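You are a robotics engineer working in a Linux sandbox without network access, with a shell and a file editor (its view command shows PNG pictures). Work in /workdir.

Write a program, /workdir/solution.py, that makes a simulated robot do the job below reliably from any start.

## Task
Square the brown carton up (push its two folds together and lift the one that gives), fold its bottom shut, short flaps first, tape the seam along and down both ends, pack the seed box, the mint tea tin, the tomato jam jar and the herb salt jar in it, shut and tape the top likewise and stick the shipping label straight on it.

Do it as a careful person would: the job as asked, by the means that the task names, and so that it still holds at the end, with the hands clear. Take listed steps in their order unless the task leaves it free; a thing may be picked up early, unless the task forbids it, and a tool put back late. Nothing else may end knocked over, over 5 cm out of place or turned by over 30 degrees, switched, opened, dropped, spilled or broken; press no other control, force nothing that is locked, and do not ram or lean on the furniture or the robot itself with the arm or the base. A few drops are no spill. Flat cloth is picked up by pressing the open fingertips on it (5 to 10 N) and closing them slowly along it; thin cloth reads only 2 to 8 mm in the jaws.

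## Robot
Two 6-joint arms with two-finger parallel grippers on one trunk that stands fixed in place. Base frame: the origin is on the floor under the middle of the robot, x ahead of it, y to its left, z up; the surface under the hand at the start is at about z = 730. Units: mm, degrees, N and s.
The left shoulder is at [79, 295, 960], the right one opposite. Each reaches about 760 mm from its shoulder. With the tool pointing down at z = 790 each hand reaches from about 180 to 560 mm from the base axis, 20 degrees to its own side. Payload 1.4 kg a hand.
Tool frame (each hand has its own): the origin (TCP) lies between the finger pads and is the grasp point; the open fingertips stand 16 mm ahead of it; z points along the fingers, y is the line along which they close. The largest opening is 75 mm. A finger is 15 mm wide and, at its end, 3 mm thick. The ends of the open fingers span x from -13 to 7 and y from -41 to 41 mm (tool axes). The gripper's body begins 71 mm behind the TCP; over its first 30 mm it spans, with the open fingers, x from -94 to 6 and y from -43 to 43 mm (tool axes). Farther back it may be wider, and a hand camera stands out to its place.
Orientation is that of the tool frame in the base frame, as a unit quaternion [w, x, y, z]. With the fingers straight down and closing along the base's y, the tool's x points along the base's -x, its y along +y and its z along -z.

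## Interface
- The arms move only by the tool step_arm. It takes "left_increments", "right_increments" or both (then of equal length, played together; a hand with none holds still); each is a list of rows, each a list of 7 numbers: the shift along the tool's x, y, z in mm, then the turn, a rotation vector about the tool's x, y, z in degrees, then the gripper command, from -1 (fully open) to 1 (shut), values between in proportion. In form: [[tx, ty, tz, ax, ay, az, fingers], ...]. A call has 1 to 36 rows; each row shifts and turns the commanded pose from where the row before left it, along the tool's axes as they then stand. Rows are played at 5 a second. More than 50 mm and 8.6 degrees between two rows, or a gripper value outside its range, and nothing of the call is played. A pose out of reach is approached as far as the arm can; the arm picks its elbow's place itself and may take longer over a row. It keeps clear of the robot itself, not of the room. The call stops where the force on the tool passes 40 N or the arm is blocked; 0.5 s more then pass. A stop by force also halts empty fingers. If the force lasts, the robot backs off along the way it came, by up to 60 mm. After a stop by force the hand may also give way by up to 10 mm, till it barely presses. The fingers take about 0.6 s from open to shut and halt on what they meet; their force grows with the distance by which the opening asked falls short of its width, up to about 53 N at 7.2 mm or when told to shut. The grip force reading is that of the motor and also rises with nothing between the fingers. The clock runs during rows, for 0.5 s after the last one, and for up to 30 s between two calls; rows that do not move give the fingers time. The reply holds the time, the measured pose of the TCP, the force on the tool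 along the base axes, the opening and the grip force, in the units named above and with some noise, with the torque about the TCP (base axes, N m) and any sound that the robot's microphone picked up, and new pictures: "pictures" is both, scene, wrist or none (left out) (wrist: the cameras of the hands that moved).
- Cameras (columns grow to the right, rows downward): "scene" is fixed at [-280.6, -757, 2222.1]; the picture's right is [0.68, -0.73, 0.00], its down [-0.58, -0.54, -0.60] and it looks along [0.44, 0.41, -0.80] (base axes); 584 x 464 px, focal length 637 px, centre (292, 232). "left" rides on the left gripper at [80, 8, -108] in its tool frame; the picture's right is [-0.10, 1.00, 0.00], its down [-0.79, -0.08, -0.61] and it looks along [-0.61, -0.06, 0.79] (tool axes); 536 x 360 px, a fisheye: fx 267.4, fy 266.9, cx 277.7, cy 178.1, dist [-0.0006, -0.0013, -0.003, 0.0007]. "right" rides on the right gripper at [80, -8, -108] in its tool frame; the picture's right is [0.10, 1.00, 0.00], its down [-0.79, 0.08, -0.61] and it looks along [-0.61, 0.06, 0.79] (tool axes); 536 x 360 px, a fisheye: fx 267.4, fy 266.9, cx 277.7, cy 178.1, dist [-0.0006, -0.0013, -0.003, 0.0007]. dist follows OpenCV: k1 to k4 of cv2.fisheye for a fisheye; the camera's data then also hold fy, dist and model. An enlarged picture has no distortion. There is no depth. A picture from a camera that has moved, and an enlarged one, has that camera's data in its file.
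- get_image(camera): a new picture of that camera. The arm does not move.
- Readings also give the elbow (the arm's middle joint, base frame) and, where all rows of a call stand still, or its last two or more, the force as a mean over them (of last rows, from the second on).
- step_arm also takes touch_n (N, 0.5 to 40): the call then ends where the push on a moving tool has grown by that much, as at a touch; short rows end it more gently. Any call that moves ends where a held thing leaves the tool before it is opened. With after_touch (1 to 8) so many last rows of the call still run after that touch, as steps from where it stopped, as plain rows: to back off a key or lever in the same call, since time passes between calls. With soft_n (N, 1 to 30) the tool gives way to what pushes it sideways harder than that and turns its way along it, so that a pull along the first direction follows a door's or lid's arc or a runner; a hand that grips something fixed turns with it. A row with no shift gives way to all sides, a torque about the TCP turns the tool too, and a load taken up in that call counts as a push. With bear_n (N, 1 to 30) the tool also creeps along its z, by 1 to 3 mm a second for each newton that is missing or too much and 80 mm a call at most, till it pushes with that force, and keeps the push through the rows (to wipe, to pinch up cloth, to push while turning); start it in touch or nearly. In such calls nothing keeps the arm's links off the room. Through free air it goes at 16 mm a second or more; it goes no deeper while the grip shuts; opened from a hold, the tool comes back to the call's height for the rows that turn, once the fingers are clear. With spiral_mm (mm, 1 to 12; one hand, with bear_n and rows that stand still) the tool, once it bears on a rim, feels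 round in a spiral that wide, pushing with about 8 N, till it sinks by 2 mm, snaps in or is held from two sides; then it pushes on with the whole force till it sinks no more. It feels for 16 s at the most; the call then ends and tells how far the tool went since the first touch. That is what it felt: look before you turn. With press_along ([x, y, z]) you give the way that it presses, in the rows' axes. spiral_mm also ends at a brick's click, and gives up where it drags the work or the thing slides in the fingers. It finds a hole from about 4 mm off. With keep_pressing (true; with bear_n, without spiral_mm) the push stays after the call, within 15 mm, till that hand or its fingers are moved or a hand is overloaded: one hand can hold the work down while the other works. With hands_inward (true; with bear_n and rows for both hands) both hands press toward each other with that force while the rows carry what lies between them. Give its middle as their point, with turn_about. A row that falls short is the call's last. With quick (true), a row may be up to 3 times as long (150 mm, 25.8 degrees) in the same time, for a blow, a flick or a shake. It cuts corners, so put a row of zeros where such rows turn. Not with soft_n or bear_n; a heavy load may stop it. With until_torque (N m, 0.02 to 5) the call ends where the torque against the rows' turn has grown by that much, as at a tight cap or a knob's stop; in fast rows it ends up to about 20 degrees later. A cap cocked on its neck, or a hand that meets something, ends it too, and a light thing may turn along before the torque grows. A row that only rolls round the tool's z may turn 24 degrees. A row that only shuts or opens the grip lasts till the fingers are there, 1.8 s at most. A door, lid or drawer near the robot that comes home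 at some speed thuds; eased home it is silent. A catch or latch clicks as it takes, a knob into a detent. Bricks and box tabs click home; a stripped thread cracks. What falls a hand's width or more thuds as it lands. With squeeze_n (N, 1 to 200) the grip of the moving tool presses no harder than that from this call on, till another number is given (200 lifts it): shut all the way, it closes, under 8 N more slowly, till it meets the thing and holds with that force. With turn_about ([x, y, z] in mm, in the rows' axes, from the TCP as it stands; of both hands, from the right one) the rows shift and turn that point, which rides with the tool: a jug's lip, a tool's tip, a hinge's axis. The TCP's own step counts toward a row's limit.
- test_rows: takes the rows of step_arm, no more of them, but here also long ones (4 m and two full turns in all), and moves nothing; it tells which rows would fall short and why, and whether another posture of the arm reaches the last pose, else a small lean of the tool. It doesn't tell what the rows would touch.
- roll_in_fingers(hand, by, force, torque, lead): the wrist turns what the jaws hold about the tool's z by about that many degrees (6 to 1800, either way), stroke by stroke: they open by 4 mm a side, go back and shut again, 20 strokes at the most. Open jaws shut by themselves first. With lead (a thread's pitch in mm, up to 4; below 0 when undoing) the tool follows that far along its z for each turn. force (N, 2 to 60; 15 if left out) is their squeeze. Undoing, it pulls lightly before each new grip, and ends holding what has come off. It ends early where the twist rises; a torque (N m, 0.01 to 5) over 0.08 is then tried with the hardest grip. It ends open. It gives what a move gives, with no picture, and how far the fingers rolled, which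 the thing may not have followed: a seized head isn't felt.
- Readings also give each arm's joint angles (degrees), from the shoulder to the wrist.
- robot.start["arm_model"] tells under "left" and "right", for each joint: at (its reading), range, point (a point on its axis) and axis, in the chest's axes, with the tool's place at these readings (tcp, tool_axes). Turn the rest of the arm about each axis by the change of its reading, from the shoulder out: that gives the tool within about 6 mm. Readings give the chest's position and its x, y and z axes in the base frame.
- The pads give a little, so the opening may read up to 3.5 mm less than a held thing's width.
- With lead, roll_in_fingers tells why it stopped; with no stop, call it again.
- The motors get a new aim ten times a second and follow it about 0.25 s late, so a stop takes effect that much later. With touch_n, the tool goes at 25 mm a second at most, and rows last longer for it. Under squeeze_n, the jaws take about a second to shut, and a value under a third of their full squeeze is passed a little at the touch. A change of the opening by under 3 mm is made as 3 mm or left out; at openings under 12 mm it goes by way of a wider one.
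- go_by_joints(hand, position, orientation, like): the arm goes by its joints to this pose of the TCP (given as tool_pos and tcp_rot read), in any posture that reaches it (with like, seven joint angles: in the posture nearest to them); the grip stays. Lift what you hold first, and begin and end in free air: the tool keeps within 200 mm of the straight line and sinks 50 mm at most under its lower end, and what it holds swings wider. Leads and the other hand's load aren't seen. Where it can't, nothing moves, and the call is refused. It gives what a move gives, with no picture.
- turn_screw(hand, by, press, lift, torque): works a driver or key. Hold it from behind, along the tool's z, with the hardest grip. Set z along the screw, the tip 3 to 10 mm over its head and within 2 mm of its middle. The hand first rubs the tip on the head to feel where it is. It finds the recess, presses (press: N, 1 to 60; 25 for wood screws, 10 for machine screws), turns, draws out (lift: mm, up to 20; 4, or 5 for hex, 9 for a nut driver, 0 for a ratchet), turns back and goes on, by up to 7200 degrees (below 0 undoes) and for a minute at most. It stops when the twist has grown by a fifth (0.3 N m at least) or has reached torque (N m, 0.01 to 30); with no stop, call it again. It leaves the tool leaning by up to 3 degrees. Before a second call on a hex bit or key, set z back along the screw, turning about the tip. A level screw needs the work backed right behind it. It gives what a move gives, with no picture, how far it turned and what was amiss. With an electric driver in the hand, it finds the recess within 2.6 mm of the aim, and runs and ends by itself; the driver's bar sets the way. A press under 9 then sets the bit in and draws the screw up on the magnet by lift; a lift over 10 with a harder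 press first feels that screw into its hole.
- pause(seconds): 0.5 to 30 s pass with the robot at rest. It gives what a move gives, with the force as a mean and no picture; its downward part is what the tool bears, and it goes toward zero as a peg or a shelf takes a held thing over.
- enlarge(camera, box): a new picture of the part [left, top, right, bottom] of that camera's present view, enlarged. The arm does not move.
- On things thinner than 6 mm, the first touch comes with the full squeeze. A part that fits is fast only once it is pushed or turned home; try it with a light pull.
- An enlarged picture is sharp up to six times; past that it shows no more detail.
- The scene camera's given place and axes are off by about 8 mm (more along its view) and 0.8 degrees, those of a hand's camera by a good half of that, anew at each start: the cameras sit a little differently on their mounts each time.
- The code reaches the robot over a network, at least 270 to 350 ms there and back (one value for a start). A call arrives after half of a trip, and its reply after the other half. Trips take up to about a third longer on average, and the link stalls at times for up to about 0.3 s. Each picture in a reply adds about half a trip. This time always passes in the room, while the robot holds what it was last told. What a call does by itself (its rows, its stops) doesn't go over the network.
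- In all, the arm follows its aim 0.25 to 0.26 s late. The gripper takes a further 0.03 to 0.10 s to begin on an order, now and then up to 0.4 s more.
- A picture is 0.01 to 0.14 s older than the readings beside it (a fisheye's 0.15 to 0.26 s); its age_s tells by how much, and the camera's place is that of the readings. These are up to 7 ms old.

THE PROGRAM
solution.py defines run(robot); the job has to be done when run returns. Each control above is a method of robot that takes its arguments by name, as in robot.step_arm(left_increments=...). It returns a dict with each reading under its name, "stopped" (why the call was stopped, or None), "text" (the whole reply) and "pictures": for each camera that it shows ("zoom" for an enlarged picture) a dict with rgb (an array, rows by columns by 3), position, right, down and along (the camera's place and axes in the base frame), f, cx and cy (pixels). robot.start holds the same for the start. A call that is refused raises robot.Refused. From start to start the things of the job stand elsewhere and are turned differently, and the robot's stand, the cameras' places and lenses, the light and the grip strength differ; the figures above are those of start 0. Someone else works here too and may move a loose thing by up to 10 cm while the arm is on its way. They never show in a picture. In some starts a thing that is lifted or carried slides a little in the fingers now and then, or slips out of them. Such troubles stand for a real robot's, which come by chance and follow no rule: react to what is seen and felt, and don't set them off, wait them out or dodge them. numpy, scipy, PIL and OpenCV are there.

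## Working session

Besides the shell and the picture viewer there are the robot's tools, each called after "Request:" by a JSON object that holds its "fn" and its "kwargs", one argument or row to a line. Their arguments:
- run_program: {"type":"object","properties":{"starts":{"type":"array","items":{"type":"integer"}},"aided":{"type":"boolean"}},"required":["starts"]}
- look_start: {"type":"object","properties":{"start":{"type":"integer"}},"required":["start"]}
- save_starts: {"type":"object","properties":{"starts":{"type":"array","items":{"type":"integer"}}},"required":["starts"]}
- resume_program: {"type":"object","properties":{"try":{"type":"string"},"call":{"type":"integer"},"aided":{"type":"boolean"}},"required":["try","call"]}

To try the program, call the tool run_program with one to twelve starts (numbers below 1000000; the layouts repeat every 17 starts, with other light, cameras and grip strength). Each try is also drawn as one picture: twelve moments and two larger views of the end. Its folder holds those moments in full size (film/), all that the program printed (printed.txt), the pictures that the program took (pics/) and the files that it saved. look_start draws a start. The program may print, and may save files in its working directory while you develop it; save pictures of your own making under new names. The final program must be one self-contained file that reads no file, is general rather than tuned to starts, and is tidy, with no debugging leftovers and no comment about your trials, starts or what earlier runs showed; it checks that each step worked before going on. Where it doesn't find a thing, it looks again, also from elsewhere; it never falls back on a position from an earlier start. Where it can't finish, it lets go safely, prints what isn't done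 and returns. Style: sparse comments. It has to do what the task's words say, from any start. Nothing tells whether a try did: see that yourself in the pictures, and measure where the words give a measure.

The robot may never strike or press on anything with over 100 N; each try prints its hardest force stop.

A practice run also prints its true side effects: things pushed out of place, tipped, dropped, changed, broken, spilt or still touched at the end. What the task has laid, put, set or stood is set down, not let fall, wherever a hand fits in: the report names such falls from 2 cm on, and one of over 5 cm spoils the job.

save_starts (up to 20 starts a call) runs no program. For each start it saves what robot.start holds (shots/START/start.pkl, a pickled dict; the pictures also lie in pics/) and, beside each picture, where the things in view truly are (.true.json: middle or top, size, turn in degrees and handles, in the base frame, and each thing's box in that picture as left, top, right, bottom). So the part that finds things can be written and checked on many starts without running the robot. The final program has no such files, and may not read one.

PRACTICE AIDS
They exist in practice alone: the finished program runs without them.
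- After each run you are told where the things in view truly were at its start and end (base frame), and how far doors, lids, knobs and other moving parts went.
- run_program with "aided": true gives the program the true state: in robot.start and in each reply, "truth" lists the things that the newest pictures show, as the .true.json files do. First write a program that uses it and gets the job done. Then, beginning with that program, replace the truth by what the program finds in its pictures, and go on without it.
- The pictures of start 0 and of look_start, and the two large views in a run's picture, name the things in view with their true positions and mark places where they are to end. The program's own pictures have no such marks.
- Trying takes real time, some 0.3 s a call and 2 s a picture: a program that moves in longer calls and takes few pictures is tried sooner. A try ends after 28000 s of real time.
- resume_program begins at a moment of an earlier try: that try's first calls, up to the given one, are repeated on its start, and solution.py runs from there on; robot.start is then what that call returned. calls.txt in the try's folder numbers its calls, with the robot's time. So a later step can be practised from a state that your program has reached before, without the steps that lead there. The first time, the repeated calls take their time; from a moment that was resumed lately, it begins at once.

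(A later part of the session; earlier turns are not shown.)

```bash
cd /workdir; cat src/f_poses.py src/g_plan.py src/i_carton.py
```

```text
# ---------------------------------------------------------------- how the hands meet the carton

# What one hand has to reach in a step: aims(frame, option) for one of the options.
Reach = namedtuple('Reach', 'hand aims options opening carried beside', defaults=((0,), 0, EMPTY, None))


def tip_on_flat(C, hand, force=0, drag=(0, 0), up=0, tilt=20):
    s = SIDE[hand]
    spot = apply(C, (0, -80 + 135 * s, (9, 12)[s < 0] + up))
    bearing = np.degrees(np.arctan2(spot[1] - 300 * s, spot[0] - 60))
    return touch(pose(), spot, pointing(bearing, tilt), vec(7, 0, 16), (*drag, -force))


def tip_at_fold(C, hand, y, z, tilt, force=(0, 0), lean=10):
    s = SIDE[hand]
    return touch(C, (0, y, z), rot(X, -s * tilt) @ rot(Y, -lean) @ DOWN, vec(4, -3 * s, 16), (0, *force))


def tips_at_folds(C, left_up, right_up, force, left_tilt, right_tilt):
    """Both tips on the folds, with the walls that meet on the table raised by the angles."""
    left = vec(-121 + 2 * LONG * cos(left_up), 2 * LONG * sin(left_up))
    right = vec(-121 - 2 * WIDE * cos(right_up), 2 * WIDE * sin(right_up))
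    push = unit(right - left) * force
    under = (3 + left_up / 5) * min(left_up / 12, 1) - 1
    return (tip_at_fold(C, 'left', left[0] - 2, left[1] - under, left_tilt, push),
            tip_at_fold(C, 'right', right[0] - 3 * sin(right_up), right[1] - 3 - 7 * sin(right_up), right_tilt, -push))


OPENING = ((12, 0, 22, 33, 8), (10, 10, 20, 30, 12), (5, 22, 17, 22, 20), (0, 32, 14, 15, 25), (0, 45, 10, 15, 25), (0, 60, 6, 18, 25))
OVERFOLD = ((0, 73, 5, 25, 15), (12, 72, 6, 32, 15), (25, 70, 6, 38, 15), (30, 80, 6, 42, 12), (33, 90, 6, 45, 10), (35, 98, 5, 50, 10), (36, 105, 5, 52, 10))
UNFOLD = ((33, 90, 4, 48, 10), (25, 85, 4, 42, 10), (15, 85, 3, 42, 10), (6, 85, 2, 40, 10), (0, 82, 0, 36, 10), (0, 65, 0, 36, 10))

# Standing the tube up: its angle, the share of the way, the hand's roll and the lift.
RAISING = ((0, 0, 28, 0), (10, 0, 28, 0), (20, 0.02, 28, 0), (30, 0.07, 30, 8), (40, 0.25, 45, 15), (50, 0.51, 60, 18),
           (60, 0.78, 72, 22), (70, 1, 80, 25), (72, 1, 80, 6))
LOWERING = ((80, 1, 80, 3), (90, 1, 80, 3))


def slanted(slant, back):
    along = vec(cos(slant), -sin(slant), 0)
    return pose(-back * along, axes(along, np.cross(Z, along)))


def raising_entry(C, slant, back=0):
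    return C @ pose((-117, 25, 2 * WIDE + 1.5 * CARD), rot(Y, 28)) @ slanted(slant, back)


def raising_grip(start, end, angle, way, roll, up, slant, back=0):
    """The left hand on the upper bottom flap; start and end are the frames of the lying and the standing tube."""
    foot = blend(start @ pose((HIGH + FLAP, 0, 0)), end @ pose((-71, 0, 0)), way)
    hinge = rot(Y, angle) @ (-2 * HIGH - FLAP, 25, 2 * WIDE + 1.5 * CARD) + up * Z
    return foot @ pose(hinge, rot(Y, roll)) @ pose(-66 * X) @ slanted(slant, back)


def side_grip(C, hand, x, z, turn, out=0, force=0):
    """A fingertip's corner on an end wall, which may swing about it."""
    s = SIDE[hand]
    R = rot(Y, turn) @ rot(X, -s * (45 if s > 0 else 32)) @ rot(Y, -25) @ DOWN
    return touch(C, (x, s * (LONG + CARD + out), z), R, vec(7, -3 * s, 16), (0, -s * force, 0))


TURNS = {'left': (0, -12, 12, -24), 'right': (-8, -20, 4, -32)}


# The following frames lie on the carton's axis, at the height of the long flaps' creases.

def short_push(C, hand, angle, turn, force=0):
    """Both open fingertips on a short flap."""
    s, radius = SIDE[hand], np.interp(angle, (90, 120), (62, 54))
    normal = vec(0, s * cos(angle), sin(angle))
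    R = rot(normal, turn) @ pointing(-90 * s, np.interp(angle, (60, 90, 120), (44, 42, 38)))
    spot = vec(0, s * (LONG - radius * sin(angle)), radius * cos(angle) - CARD) + CARD * normal
    return touch(C, spot, R, min((vec(-8, 0, 16), vec(7, 0, 16)), key=lambda edge: R @ edge @ normal), -force * normal)


def long_pinch(C, side, angle, tilt, back=0, up=0):
    """The left hand on the end of the back flap (side 1) or of the front flap (side -1)."""
    fold = rot(Y, -side * angle)
    R = fold @ pointing(-90, tilt)
    return touch(C, vec(side * WIDE, 80, up) + fold @ (side * CARD / 2, 0, 47) - back * R[:, 2], R, vec(7, 0, 16))


def truing_pinch(C, hand, square, tilt, up=0, flap=0):
    """The left hand on the back flap or the right hand on the front flap of the skewed carton."""
    s, R = SIDE[hand], pointing(-90 * SIDE[hand], tilt)
    spot = s * vec(WIDE * sin(square) + CARD / 2 - 66 * sin(flap), 48 - WIDE * cos(square), 0) + (66 * cos(flap) + up) * Z
    return touch(C, spot, R, vec(0, 0, 0))


def iron(C, z):
    """The right hand's tip on one short flap and its heel on the other."""
    return touch(C, (-24, 0, z), pointing(88, 39, 180), vec(-52, 0, -22))


def back_press(C, azimuth, z, force=0):
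    return touch(C, (30, -25, z), pointing(azimuth, 29, 180), vec(-8, 0, 16), (0, 0, -force))


def spread(C, hand, tilt, x, up=0, force=0):
    """A fingertip inside the back flap (left hand) or the front flap (right hand)."""
    s = SIDE[hand]
    return touch(C, (s * x, 5 * s, 58 + up), pointing(-90 * s, tilt), TIP, (s * force, 0, 0))


def bridge(C, z, tilt, force=0):
    """The left hand's open fingers on both long flaps."""
    return touch(C, (0, 70, CARD + z), pointing(-90, tilt), vec(7, 0, 16), (0, 0, -force))


def corner_pin(C, z, way, force=0):
    return touch(C, (56, 75, CARD + z), pointing(*way, -90), TIP, (0, 0, -force))


GUN_GRIP = pose((-48, -17, 27), rot(Z, 180) @ DOWN)


def roller_at(C, y, z, slope, force=(0, 0), grip=GUN_GRIP):
    """The gun in the plane of the seam, its roller's middle at y and z over the top; at slope 90 it points down."""
    G = C @ pose((0, y, CARD + z), rot(X, slope - 90) @ axes(-X, -Z)) @ pose(-ROLLER)
    return Aim(G @ grip, C[:3, :3] @ (0, *force), apply(inv(grip), ROLLER))


def label_pinch(F, tilt, x=0, z=0):
    """F is the label's frame, on its face."""
    return F @ pose((x - 54, 0, z + 2), pointing(0, tilt, 90))


def label_seat(C, side):
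    return C @ pose((41.5 * side, 0, CARD), rot(Z, -90))


def label_press(F, x, up, force=0):
    return touch(F, (x, 0, up), pointing(0, 50), vec(7, 0, 16), (0, 0, -force))


def holding(hand, *grips):
    return Reach(hand, lambda C, turn: [side_grip(C, hand, x, z, turn, *k) for x, z in grips for k in ((30,), (0, 11))], TURNS[hand])


SLANTS = (60, 68, 52, 76)
SQUARED = pose((-2, -28, 0))  # how the wall on the table moves while the carton is opened
PIVOTS = (((-50, -62), (-40, -31), (-15, 4), (-5, 14), (-5, -48)), ((-27, -98), (-15, -66), (0, -43), (0, -87)))

SLIDING = [Reach(h, lambda C, tilt, h=h: [tip_on_flat(C, h, 8, tilt=tilt), tip_on_flat(C, h, up=60, tilt=tilt)], (20, 28)) for h in SIDE]
TAKING_UP = Reach('left', lambda C, slant: [raising_entry(C, slant, 70), raising_entry(C, slant), raising_grip(C, C, *RAISING[3], slant)], SLANTS, 75)
PUTTING_DOWN = Reach('left', lambda C, slant: [raising_grip(shifted(C, -ON_FLAPS * Z), shifted(C, -ON_FLAPS * Z), *k, slant) for k in (RAISING[-2], LOWERING[-1])], SLANTS, 45)
TRUING = {h: Reach(h, lambda C, tilt, h=h: [truing_pinch(C, h, a, tilt, b) for a, b in ((80, 38), (106, 0), (92, 38))], tilts, 40)
          for h, tilts in (('left', (60, 68, 52)), ('right', (35, 45, 25)))}
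SHORT_FLAPS = {h: Reach(h, lambda C, turn, h=h: [short_push(C, h, a, turn, 3 * (a > 0)) for a in (-18, 30, 80, 115)], (0, 8, -8, 16, -16, 24), 40) for h in SIDE}
PINCHING = {s: Reach('left', lambda C, tilt, s=s: [long_pinch(C, s, a, tilt, b) for a, b in ((-4, 50), (0, 0), (45, 0), (78, 0), (78, 45))], (75, 82, 68, 88), 10) for s in (1, -1)}
IRONING = Reach('right', lambda C, azimuth: [iron(C, 100), iron(C, -8), back_press(C, azimuth, 80), back_press(C, azimuth, CARD, 10)], (100, 95, 88))
SPREADING = {h: Reach(h, lambda C, tilt, h=h: [spread(C, h, tilt, 55, 45), spread(C, h, tilt, 92, 0, 3)], tilts) for h, tilts in (('left', (48, 55, 40)), ('right', (25, 35, 15)))}
BRIDGING = Reach('left', lambda C, tilt: [bridge(C, 70, tilt), bridge(C, 0, tilt, 21)], (32, 40, 48, 24), 75)
ROLLING = Reach('right', lambda C, _: [roller_at(C, *k) for k in ((130, -58, 39, (-5, -1)), (135, 12, 39, (0, -4)), (160, -40, 54), (-170, -40, 120),
                                                               (-130, -55, 120, (6, 0)), (-100, 12, 85, (0, -9)))], (0,), 22, balls_at(inv(GUN_GRIP), GUN_BALLS))
PINNING = Reach('left', lambda C, way: [corner_pin(C, 2, way, 14), corner_pin(C, 40, way)], ((-140, 54), (-130, 56), (-137, 60), (-125, 58)), beside=ROLLING)
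SEATING = Reach('left', lambda C, o: [label_pinch(label_seat(C, o[0]), o[1], *k) for k in ((18, 90), (0, 2), (-45, 30))] + [label_press(label_seat(C, o[0]), x, 0, 8) for x in (-45, 45)],
                list(itertools.product((-1, 1), (63, 68, 58))), 10)
CARRYING = {h: holding(h, (0, -34)) for h in SIDE}
TURNING = {h: holding(h, PIVOTS[0][0], PIVOTS[0][3], PIVOTS[1][0]) for h in SIDE}

# What a step asks of the carton's place: the hands' reach, the room on the table and how far it may stand over the edge.
Task = namedtuple('Task', 'reaches yaws xs ys overhang', defaults=((-84, 84), (-119, 119), -8))
SQUARING = Task([
    Reach('left', lambda C, slant: TAKING_UP.aims(C @ SQUARED, slant), SLANTS, 75),
    Reach('left', lambda C, _: [tip_at_fold(C, 'left', 100, 0, 8, (0, -5)), tip_at_fold(C, 'left', 104, 45, 33, (-46, -5))] + [tips_at_folds(C, *k)[0] for k in (OVERFOLD[0], OVERFOLD[-1], UNFOLD[-1])]),
    Reach('right', lambda C, _: [tip_at_fold(C, 'right', -283, 0, 8), tip_at_fold(C, 'right', -283, 0, 8, (32, -12))] + [tips_at_folds(C, *k)[1] for k in (OPENING[3], OVERFOLD[-1])]),
], (0, -8, 8, 16), (-131, 131), (-275, 115), 30)
FOLDING = Task([*PINCHING.values(), IRONING, *SHORT_FLAPS.values(), *CARRYING.values()], (0, -8, 8))
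STANDING_UP = FOLDING._replace(reaches=FOLDING.reaches + [PUTTING_DOWN, *TRUING.values()])
TAPING = Task([ROLLING, PINNING, BRIDGING, *CARRYING.values()], (36, 31, 41, 26))
TURNING_OVER = Task([*TURNING.values(), *CARRYING.values()], (0, -8, 8, 16), (-135, 115), overhang=30)
LABELLING = Task([SEATING, *CARRYING.values()], (30, 20, 10, 0))
OPENING_OUT = Task([*SPREADING.values(), *CARRYING.values()], (0, -8, 8, 16))


# ---------------------------------------------------------------- where to work

AMPLE, ENOUGH = 8.0, 3.0  # degrees from the joints' limits, or half the mm from other things


def footprint(task, place):
    spots = grid(np.linspace(*task.xs, 9), np.linspace(*task.ys, 13), [15])
    return np.c_[apply(frame(*place), spots), np.zeros(len(spots))]


def distance(a, b):
    return np.linalg.norm((np.subtract(a[:3], b[:3])) * (1, 1, 2))


class Planning(Looking):
    top = LYING

    def filled_by(self, reach, C, option):
        arm = self.arms[reach.hand]
        return np.vstack([arm.balls(arm.joints_for(aim)[0], reach.opening, reach.carried) for aim in reach.aims(C, option)])

    def ease(self, reach, C, parts=(), floor=-np.inf):
        """How well a hand reaches its aims, with the best of the options, and that option."""
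        arm, best = self.arms[reach.hand], (floor, None)
        other = self.filled_by(reach.beside, C, 0) if reach.beside else None
        for option in reach.options:
            least = AMPLE
            for aim in reach.aims(C, option):
                q, margin = arm.joints_for(aim)
                least = min(least, margin)
                if least > best[0]:
                    balls = arm.balls(q, reach.opening, reach.carried)
                    least = min(least, clearance(balls, [*parts, *BODY]) / 2, spacing(balls, other) / 2 if reach.beside else least)
                if least <= best[0]:
                    break
            best = max(best, (least, option), key=lambda b: b[0])
            if least == AMPLE:
                break
        return best if best[1] is not None else (-np.inf, None)

    def option(self, reach, C):
        return self.ease(reach, C, self.obstacles('carton'))[1]

    def suited(self, task, top, place, parts, floor=-np.inf):
        ground = footprint(task, place)
        least = min(AMPLE, clearance(ground, parts) / 2, ENOUGH + (ground[:, 0].min() + task.overhang - self.edge) / 2)
        for reach in task.reaches:
            if least > floor:
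                least = min(least, self.ease(reach, frame(*place, TABLE + top), parts, floor)[0])
        return least

    def place_for(self, task, top, here, parts, enough=ENOUGH):
        """The present place if it suits the task enough, else the nearest that suits it well."""
        if self.suited(task, top, here[:3], parts, enough - 1) >= enough:
            return vec(*here[:3])
        best = -np.inf, None
        for place in sorted(grid(range(305, 541, 15), range(-270, 1, 15), task.yaws), key=lambda p: distance(p, here)):
            cost = distance(place, here) / 45
            if AMPLE - cost > best[0]:
                best = max(best, (self.suited(task, top, place, parts, best[0] + cost) - cost, place), key=lambda b: b[0])
        return best[1]

    def sweep(self, task, top, place, parts):
        """Spheres that fill what the carton and the arms take up in a task."""
        C = frame(*place, TABLE + top)
        return np.vstack([footprint(task, place)] + [self.filled_by(r, C, self.ease(r, C, parts)[1]) for r in task.reaches])

    def fixtures(self, task):
        return self.obstacles('carton', *ITEMS, *['gun'] * (task is TAPING))

    def work_room(self):
        """Plan where the carton is to be in each step, as if the items were not there."""
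        here, self.plan, balls = self.known['carton'].place, {}, []
        for task, top in ((SQUARING, LYING), (STANDING_UP, ON_FLAPS), (TAPING, ON_FLAPS), (TURNING_OVER, ON_FLAPS), (OPENING_OUT, ON_BOTTOM), (PACKING, ON_BOTTOM), (FOLDING, ON_BOTTOM), (TAPING, ON_BOTTOM)):
            place = self.place_for(task, top, here, self.fixtures(task), ENOUGH if task is SQUARING else np.inf)
            balls += [self.sweep(task, top, place, self.fixtures(task)), footprint(task, (here + place) / 2)]
            self.plan[id(task), top] = place
            here = planar(frame(*place) @ SQUARED) if task is SQUARING else place
        balls = np.vstack(balls)
        return balls[balls[:, 2] - balls[:, 3] < TABLE + 110]

    def locate(self, *states, hands=()):
        """Find the carton again; the states (stance, values) are those in which it may be, the likeliest first."""
        self.things['carton'] = carton_at(*states[0])
        points, empty = corners_of(self.things['carton']), [h for h in ('right', 'left') if not len(self.arms[h].carried)]
        self.park(*empty[::-1], clear_of=points)
        views, spare, starts = self.glance(points), empty * 2, states
        for hand in hands:
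            views += self.look(hand, points, 1, (300, 420))
        while True:
            fits = [(stance, fit(partial(carton_at, stance), v, views, (20, 20, 8, 1 + v[3] / 18, 6, 3, 6, 3)[:len(v)])) for stance, v in starts]
            stance, found = max(fits, key=lambda f: f[1].quality * f[1].points)
            if found.quality > 0.68 and (found.doubt[:3] < (2, 2, 1.5)).all() or not spare:
                break
            views += self.look(spare.pop(0), points, 1, (320, 450))
            starts = [(stance, found.values)] + [(s, np.r_[place, v[3:]]) for s, v in states for place in likely_places(
                placed(carton_at(s, np.r_[0, 0, 0, v[3:]]), pose(-TABLE * Z)), views, around(v, 120, 15), v[2] + np.arange(-32, 33, 8), 2)]
        if found.quality < 0.45:
            raise Trouble('the carton is not as it should be')
        self.top, self.box, self.things['carton'] = stance, found.values, carton_at(stance, found.values)
        return self.box

    def locate_standing(self, place, *stages, hands=()):
        guesses = [np.r_[place[:3], 90, flaps] for flaps in stages] or [np.r_[place[:3], self.box[3:]]]
        return self.locate(*((self.top, g) for g in guesses), hands=hands)

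    def locate_lying(self, place, *squares, hands=()):
        return self.locate(*((LYING, np.r_[place[:3], s]) for s in squares), hands=hands)

    def crease_frame(self):
        return frame(*self.box[:3], TABLE + self.top)


# ---------------------------------------------------------------- the carton

class Building(Handling):
    def both(self, aim, steps, **options):
        self.move(**{h: [aim(h, *step) for step in steps] for h in SIDE}, **options)

    def approach(self, aims, opening=0):
        for h in ('right', 'left'):
            self.travel(h, aims[h], opening)

    def attempt(self, action, *arguments):
        """After a mishap in the action, open the empty hands and draw them back and up."""
        try:
            return action(*arguments)
        except Trouble as trouble:
            print(f'Mishap: {trouble}')
        if self.width('right') < 10:
            self.right.release()
        low = [h for h in SIDE if self.tip(h)[2] < TABLE + (self.top or ON_FLAPS) + 110]
        self.move(hold=3, openings={h: [max(arm.opening, 24)] for h, arm in self.arms.items() if not len(arm.carried)}, **{h: self.arms[h].now() for h in low})
        for h in low:
            with suppress(Trouble):
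                self.move(mm=15, **{h: [self.arms[h].now() @ pose(-20 * Z), shifted(self.arms[h].now() @ pose(-45 * Z), 50 * Z)]})

    def drag_flat(self, goal):
        """Drag the flat carton with both fingertips pressed on it."""
        C, D = frame(*self.box[:3]), frame(*goal)
        tilt = {r.hand: self.option(r, blend(C, D, 0.5)) for r in SLIDING}
        way = {h: unit((tip_on_flat(D, h).T - tip_on_flat(C, h).T)[:2, 3]) for h in SIDE}
        aim = lambda h, t, force, drag, up: tip_on_flat(blend(C, D, t), h, force, drag * way[h], up, tilt[h])
        self.approach({h: aim(h, 0, 0, 0, 70) for h in SIDE})
        self.both(aim, [(0, 0, 0, 15)])
        self.both(aim, [(0, 0, 0, 0), (0, 9, 0, 0)], mm=6, hold=2)
        self.both(aim, [(t, 9, 4, 0) for t in (0, 0.25, 0.5, 0.75, 1)], mm=7, hold=2)
        self.both(aim, [(1, 0, 0, 0), (1, 0, 0, 60)], mm=10)

    def slide_flat(self):
        for _ in range(4):
            goal = self.place_for(SQUARING, LYING, self.box, self.obstacles('carton'))
            if distance(goal, self.box) < 8:
                return
            self.attempt(self.drag_flat, goal)
            self.locate_lying(goal, 2)

    def open_up(self, push):
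        """Push the folds together, lift the left one till the carton gives, and bend it over till it stays square."""
        C = frame(*self.box[:3])
        left, right = (lambda *a, h=h: tip_at_fold(C, h, *a) for h in SIDE)
        folds = lambda h, *k: tips_at_folds(C, *k)[h == 'right']
        self.approach({'left': left(124, 75, 8), 'right': right(-283, 75, 8)})
        self.move(left=left(124, 8, 8), right=right(-283, 8, 8), hold=2)
        self.move(left=[left(124, 0, 8), left(124, 0, 8, (0, -6))], right=[right(-283, 0, 8), right(-283, 0, 8, (0, -12))], mm=5, hold=2)
        self.move(left=left(104, 0, 8, (-4, -4)), mm=5, hold=2)
        self.move(left=left(106, 0, 12, (-12, 0)), right=right(-283, 0, 8, (7, -12)), mm=5, hold=2)
        self.move(left=[left(106, 20, 18, (-10, 0.5)), left(104, 45, 33, (-10, 0))], mm=5, deg=3, hold=1)
        span = lambda: np.linalg.norm(self.tip('left') - self.tip('right'))
        flat = span()
        for force in range(32, 57, 4):
            self.move(left=left(104, 45, 33, (-force, -0.11 * force)), right=right(-283, 0, 8, (0.7 * force, -12)), mm=6, hold=3)
            if self.force('left') @ C[:3, 1] > push or span() < flat - 24:
                break
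        self.both(folds, OPENING[:-1], mm=6, deg=3, hold=2)
        if span() < 368:
            self.both(folds, OPENING[-1:] + OVERFOLD, mm=8, deg=3)
            self.rest(12)
            self.both(folds, UNFOLD, mm=8, deg=3)
            self.move(left=left(150, 120, 36), right=right(-230, 200, 10))
        else:
            self.both(folds, OPENING[2::-1], mm=8, deg=3)
            self.move(left=[left(106, 4, 15), left(126, 4, 15), left(126, 75, 15)], right=[right(-283, 2, 8), right(-290, 4, 8), right(-290, 75, 8)], mm=10)

    def square_up(self):
        for push in (29, 32, 32, 34, 34):
            self.slide_flat()
            self.attempt(self.open_up, push)
            if self.locate_lying(planar(frame(*self.box[:3]) @ SQUARED), 90, 2, hands=['right'])[3] > 70:
                return
        raise Trouble('the carton does not stay square')

    def raise_tube(self, place):
        """Lift the tube by its upper bottom flap and stand it on its top flaps."""
        start, end = frame(*self.box[:3]), frame(*place)
        whole = lambda _, slant: TAKING_UP.aims(start, slant) + [raising_grip(start, end, *k, slant) for k in RAISING[4:] + LOWERING]
        slant = self.option(TAKING_UP._replace(aims=whole), None)
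        grip = lambda *k, back=0: raising_grip(start, end, *k, slant, back)
        self.park('right')
        self.travel('left', raising_entry(start, slant, 75), 75)
        self.jaws('left', 75, hold=0, squeeze_n=200)
        self.move(left=raising_entry(start, slant), mm=15, hold=2)
        self.move(left=grip(*RAISING[0]), mm=7, hold=3, openings={'left': (60, 45, 30, 15, 0)})
        self.check_pinch('left')
        self.move(left=[grip(*k) for k in RAISING[1:-1]], mm=18, hold=1)
        self.move(left=grip(*RAISING[-1]), mm=8, hold=2)
        self.jaws('left', 24)
        self.move(left=[grip(*k) for k in LOWERING], mm=10, hold=1)
        self.jaws('left', 45)
        self.move(left=grip(90, 1, 80, 20, back=65), mm=15)

    def stand_up(self):
        for _ in range(4):
            if self.box[3] < 65:
                self.square_up()
            place = self.place_for(STANDING_UP, ON_FLAPS, self.box, self.obstacles('carton'), np.inf)
            self.attempt(self.raise_tube, place)
            self.locate((ON_FLAPS, np.r_[place, 88, OPEN]), (LYING, self.box), (LYING, np.r_[self.box[:3], 2]), hands=['left'])
            if self.top == ON_FLAPS:
                return
        raise Trouble('the carton does not stand')

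    def check_pinch(self, *hands):
        if min(map(self.width, hands)) < 1.2:
            raise Trouble('the fingers missed the flap')

    def true_up(self, most):
        """Pull the standing tube square by its long flaps."""
        C, square = self.crease_frame(), self.box[3]
        tilt = {h: self.option(TRUING[h], C) for h in SIDE}
        pinch = lambda h, angle, up=0: truing_pinch(C, h, angle, tilt[h], up, -2)
        self.approach({h: pinch(h, square, 45) for h in SIDE}, 44)
        self.both(pinch, [(square,)], mm=15, hold=1)
        self.play({h: [arm.cmd] * 5 for h, arm in self.arms.items()}, {h: (20, 0) for h in SIDE}, squeeze_n=200)
        self.check_pinch(*SIDE)
        self.both(pinch, [(a,) for a in np.linspace(square, most if square < 90 else 88, 4)], mm=5, hold=5)
        self.both(pinch, [(92,)], mm=5, hold=1)
        self.both(pinch, [(92,)] * 3 + [(92, 45)], mm=15, openings={h: [40] for h in SIDE})

    def spread_flaps(self):
        """Bend the long flaps a little outwards, so that they leave room for the hand and for the short flaps."""
        C = self.crease_frame()
        tilt = {h: self.option(SPREADING[h], C) for h in SIDE}
        aim = lambda h, *k: spread(C, h, tilt[h], *k)
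        self.approach({h: aim(h, 52, 50) for h in SIDE})
        self.both(aim, [(52,)], mm=15)
        self.both(aim, [(76,), (91, 0, 3)], mm=6, hold=4)
        self.both(aim, [(62,), (62, 50)], mm=12)

    def fold_short(self):
        C, most = self.crease_frame(), 115 if self.top == ON_FLAPS else 105
        turn = {h: self.option(SHORT_FLAPS[h], C) for h in SIDE}
        push = lambda h, angle, force: short_push(C, h, angle, turn[h], force)
        self.approach({h: shifted(push(h, -20, 0).T, 35 * Z) for h in SIDE}, 40)
        self.both(push, [(-18, 0)], mm=15, hold=1)
        self.both(push, [(0, 0), (15, 2), (30, 3), (45, 3), (60, 3), (75, 3), (90, 3), (most, 3)], mm=10, hold=2)
        self.both(push, [(80, 0), (50, 0), (25, 0)], mm=12)
        self.rise(*SIDE, by=40)

    def fold_long(self):
        """The left hand folds the back flap, then the front flap; the right hand holds down what lies beneath."""
        C = self.crease_frame()
        tilt, azimuth = {s: self.option(PINCHING[s], C) for s in PINCHING}, self.option(IRONING, C)
        back, front = (lambda angle, *k, s=s: long_pinch(C, s, angle, tilt[s], *k) for s in (1, -1))
        press = lambda *k: back_press(C, azimuth, *k)
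        if self.box[6] < 25:
            self.travel('right', iron(C, 110), 0)
            self.travel('left', back(-4, 55), 44)
            self.move(left=back(-4), right=iron(C, 55), mm=15, hold=1)
            self.jaws('left', 20, 0, squeeze_n=200)
            self.check_pinch('left')
            self.move(left=back(0), right=iron(C, -8), mm=10, hold=2)
            self.move(left=[back(a) for a in (10, 20, 30, 45)], mm=8, deg=5, hold=1)
            self.move(right=[iron(C, 40), iron(C, 85)], mm=15)
            self.move(left=[back(a) for a in (55, 65, 78)], right=[iron(C, 85), press(70), press(50)], mm=15, deg=5, hold=1)
            self.move(right=press(14, 3), mm=8, hold=2)
            self.jaws('left', 14)
            self.move(left=back(78, 50), mm=15)
            self.move(right=press(CARD + 3, 9), left=[back(78, 58, 15), back(40, 60, 10), front(0, 60)], openings={'left': [44]}, deg=7.5)
        else:
            self.travel('right', press(85), 0)
            self.move(right=[press(45), press(14, 3), press(CARD + 3, 9)], mm=8)
            self.travel('left', front(0, 60), 44)
        self.move(left=front(0), mm=15, hold=2)
        self.jaws('left', 20, 0, squeeze_n=200)
        self.check_pinch('left')
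        self.move(left=[front(a) for a in (10, 20, 30, 40)], mm=8, deg=4, hold=2)
        self.move(right=[press(20), press(90)], mm=12)
        self.move(left=[front(a) for a in (52, 65, 80)], mm=8, deg=5, hold=4)
        self.move(left=front(49), deg=5, hold=3, openings={'left': (0, 0, 0, 0, 0, 22)})
        self.move(left=front(49, 55), mm=15)

    def fold_shut(self):
        pulls = [104, 112, 120, 128] if self.top == ON_FLAPS else []
        for _ in range(10):
            square, front, left, back, right = self.box[3:]
            if min(front, back) > 33:
                return
            if min(left, right) > 40 and square > 83:
                self.settle(FOLDING, leeway=3)
                self.attempt(self.fold_long)
                self.locate_standing(self.box, TENT, HALF, BEGUN, hands=['right'])
            elif pulls and not 87.5 < square < 95:
                self.settle(STANDING_UP, leeway=2)
                self.attempt(self.true_up, pulls.pop(0))
                self.locate_standing(self.box, OPEN, BEGUN, hands=['right'])
            else:
                self.settle(FOLDING, leeway=2)
                self.attempt(self.fold_short)
                self.locate_standing(self.box, BEGUN, OPEN, hands=['left'])
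        raise Trouble('the flaps do not stay folded')

    def hold_sides(self, C, x, z, turns):
        aim = lambda h, *k: side_grip(C, h, x, z, turns[h], *k)
        self.approach({h: aim(h, 32) for h in SIDE})
        self.both(aim, [(0,)], mm=10, hold=1)
        self.both(aim, [(0, 11)], mm=10, hold=2)

    def carry(self, goal):
        """Move the standing carton between two fingertips."""
        C, D = self.crease_frame(), frame(*goal, TABLE + self.top)
        first, last = ({h: self.option(CARRYING[h], F) for h in SIDE} for F in (C, D))
        lift = 0 if self.packed else 10
        aim = lambda h, t, up, *k: side_grip(blend(C, D, t), h, 0, up - 34, first[h] + t * (last[h] - first[h]), *k)
        self.hold_sides(C, 0, -34, first)
        self.both(aim, [(t, lift, 0, 11) for t in (0, 0.33, 0.67, 1)] + [(1, 0, 0, 11)], mm=10, deg=5, hold=2)
        self.both(aim, [(1, 0, 0), (1, 5, 32)], mm=10)

    def settle(self, task, leeway=0):
        """Bring the standing carton to a place that suits the task."""
        for _ in range(3):
            goal = self.place_for(task, self.top, self.box, self.obstacles('carton', *['gun'] * (task is TAPING)), ENOUGH - leeway)
            if distance(goal, self.box) < 8:
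                return
            self.attempt(self.carry, goal)
            self.locate_standing(goal)

    def swing_round(self):
        """Quarter turns: lifted off centre between two fingertips, the carton swings round by its weight."""
        first = int(self.top == ON_WALL)
        C = frame(*self.box[:3], TABLE + ON_FLAPS) @ pose(-6.5 * first * X)
        turns = {h: self.option(TURNING[h], C) for h in SIDE}
        aim = lambda h, x, z, *k: side_grip(C, h, x, z, turns[h], *k)
        self.hold_sides(C, *PIVOTS[first][0], turns)
        for path, then in list(zip(PIVOTS, ([(*PIVOTS[1][0], 20), (*PIVOTS[1][0], 0)], [(0, -20, 45)])))[first:]:
            self.both(aim, [(*path[0], 0, 11)], mm=10, hold=2)
            self.both(aim, [(*p, 0, 11) for p in path[1:-1]], mm=10, hold=3)
            self.both(aim, [(*path[-1], 0, 11)], mm=10, hold=2)
            self.both(aim, [(*path[-1], 0), (*path[-1], 22)] + then, mm=10, hold=1)

    def turn_over(self):
        for _ in range(4):
            if self.top == ON_FLAPS:
                self.settle(TURNING_OVER)
            self.attempt(self.swing_round)
            place = np.r_[self.box[:3], 90]
            self.locate((ON_BOTTOM, np.r_[place, OPEN]), (ON_WALL, place), (ON_FLAPS, np.r_[place, SHUT]), hands=['right'])
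            if self.top == ON_BOTTOM:
                return
        raise Trouble('the carton does not turn over')

    def fill(self):
        self.settle(OPENING_OUT, leeway=2)
        self.attempt(self.spread_flaps)
        self.locate_standing(self.box, (-4, 0, -4, 0))
        self.settle(PACKING)
        self.pack()
        for name in self.packed:
            del self.things[name]
        self.locate_standing(self.box, hands=['right'])
```

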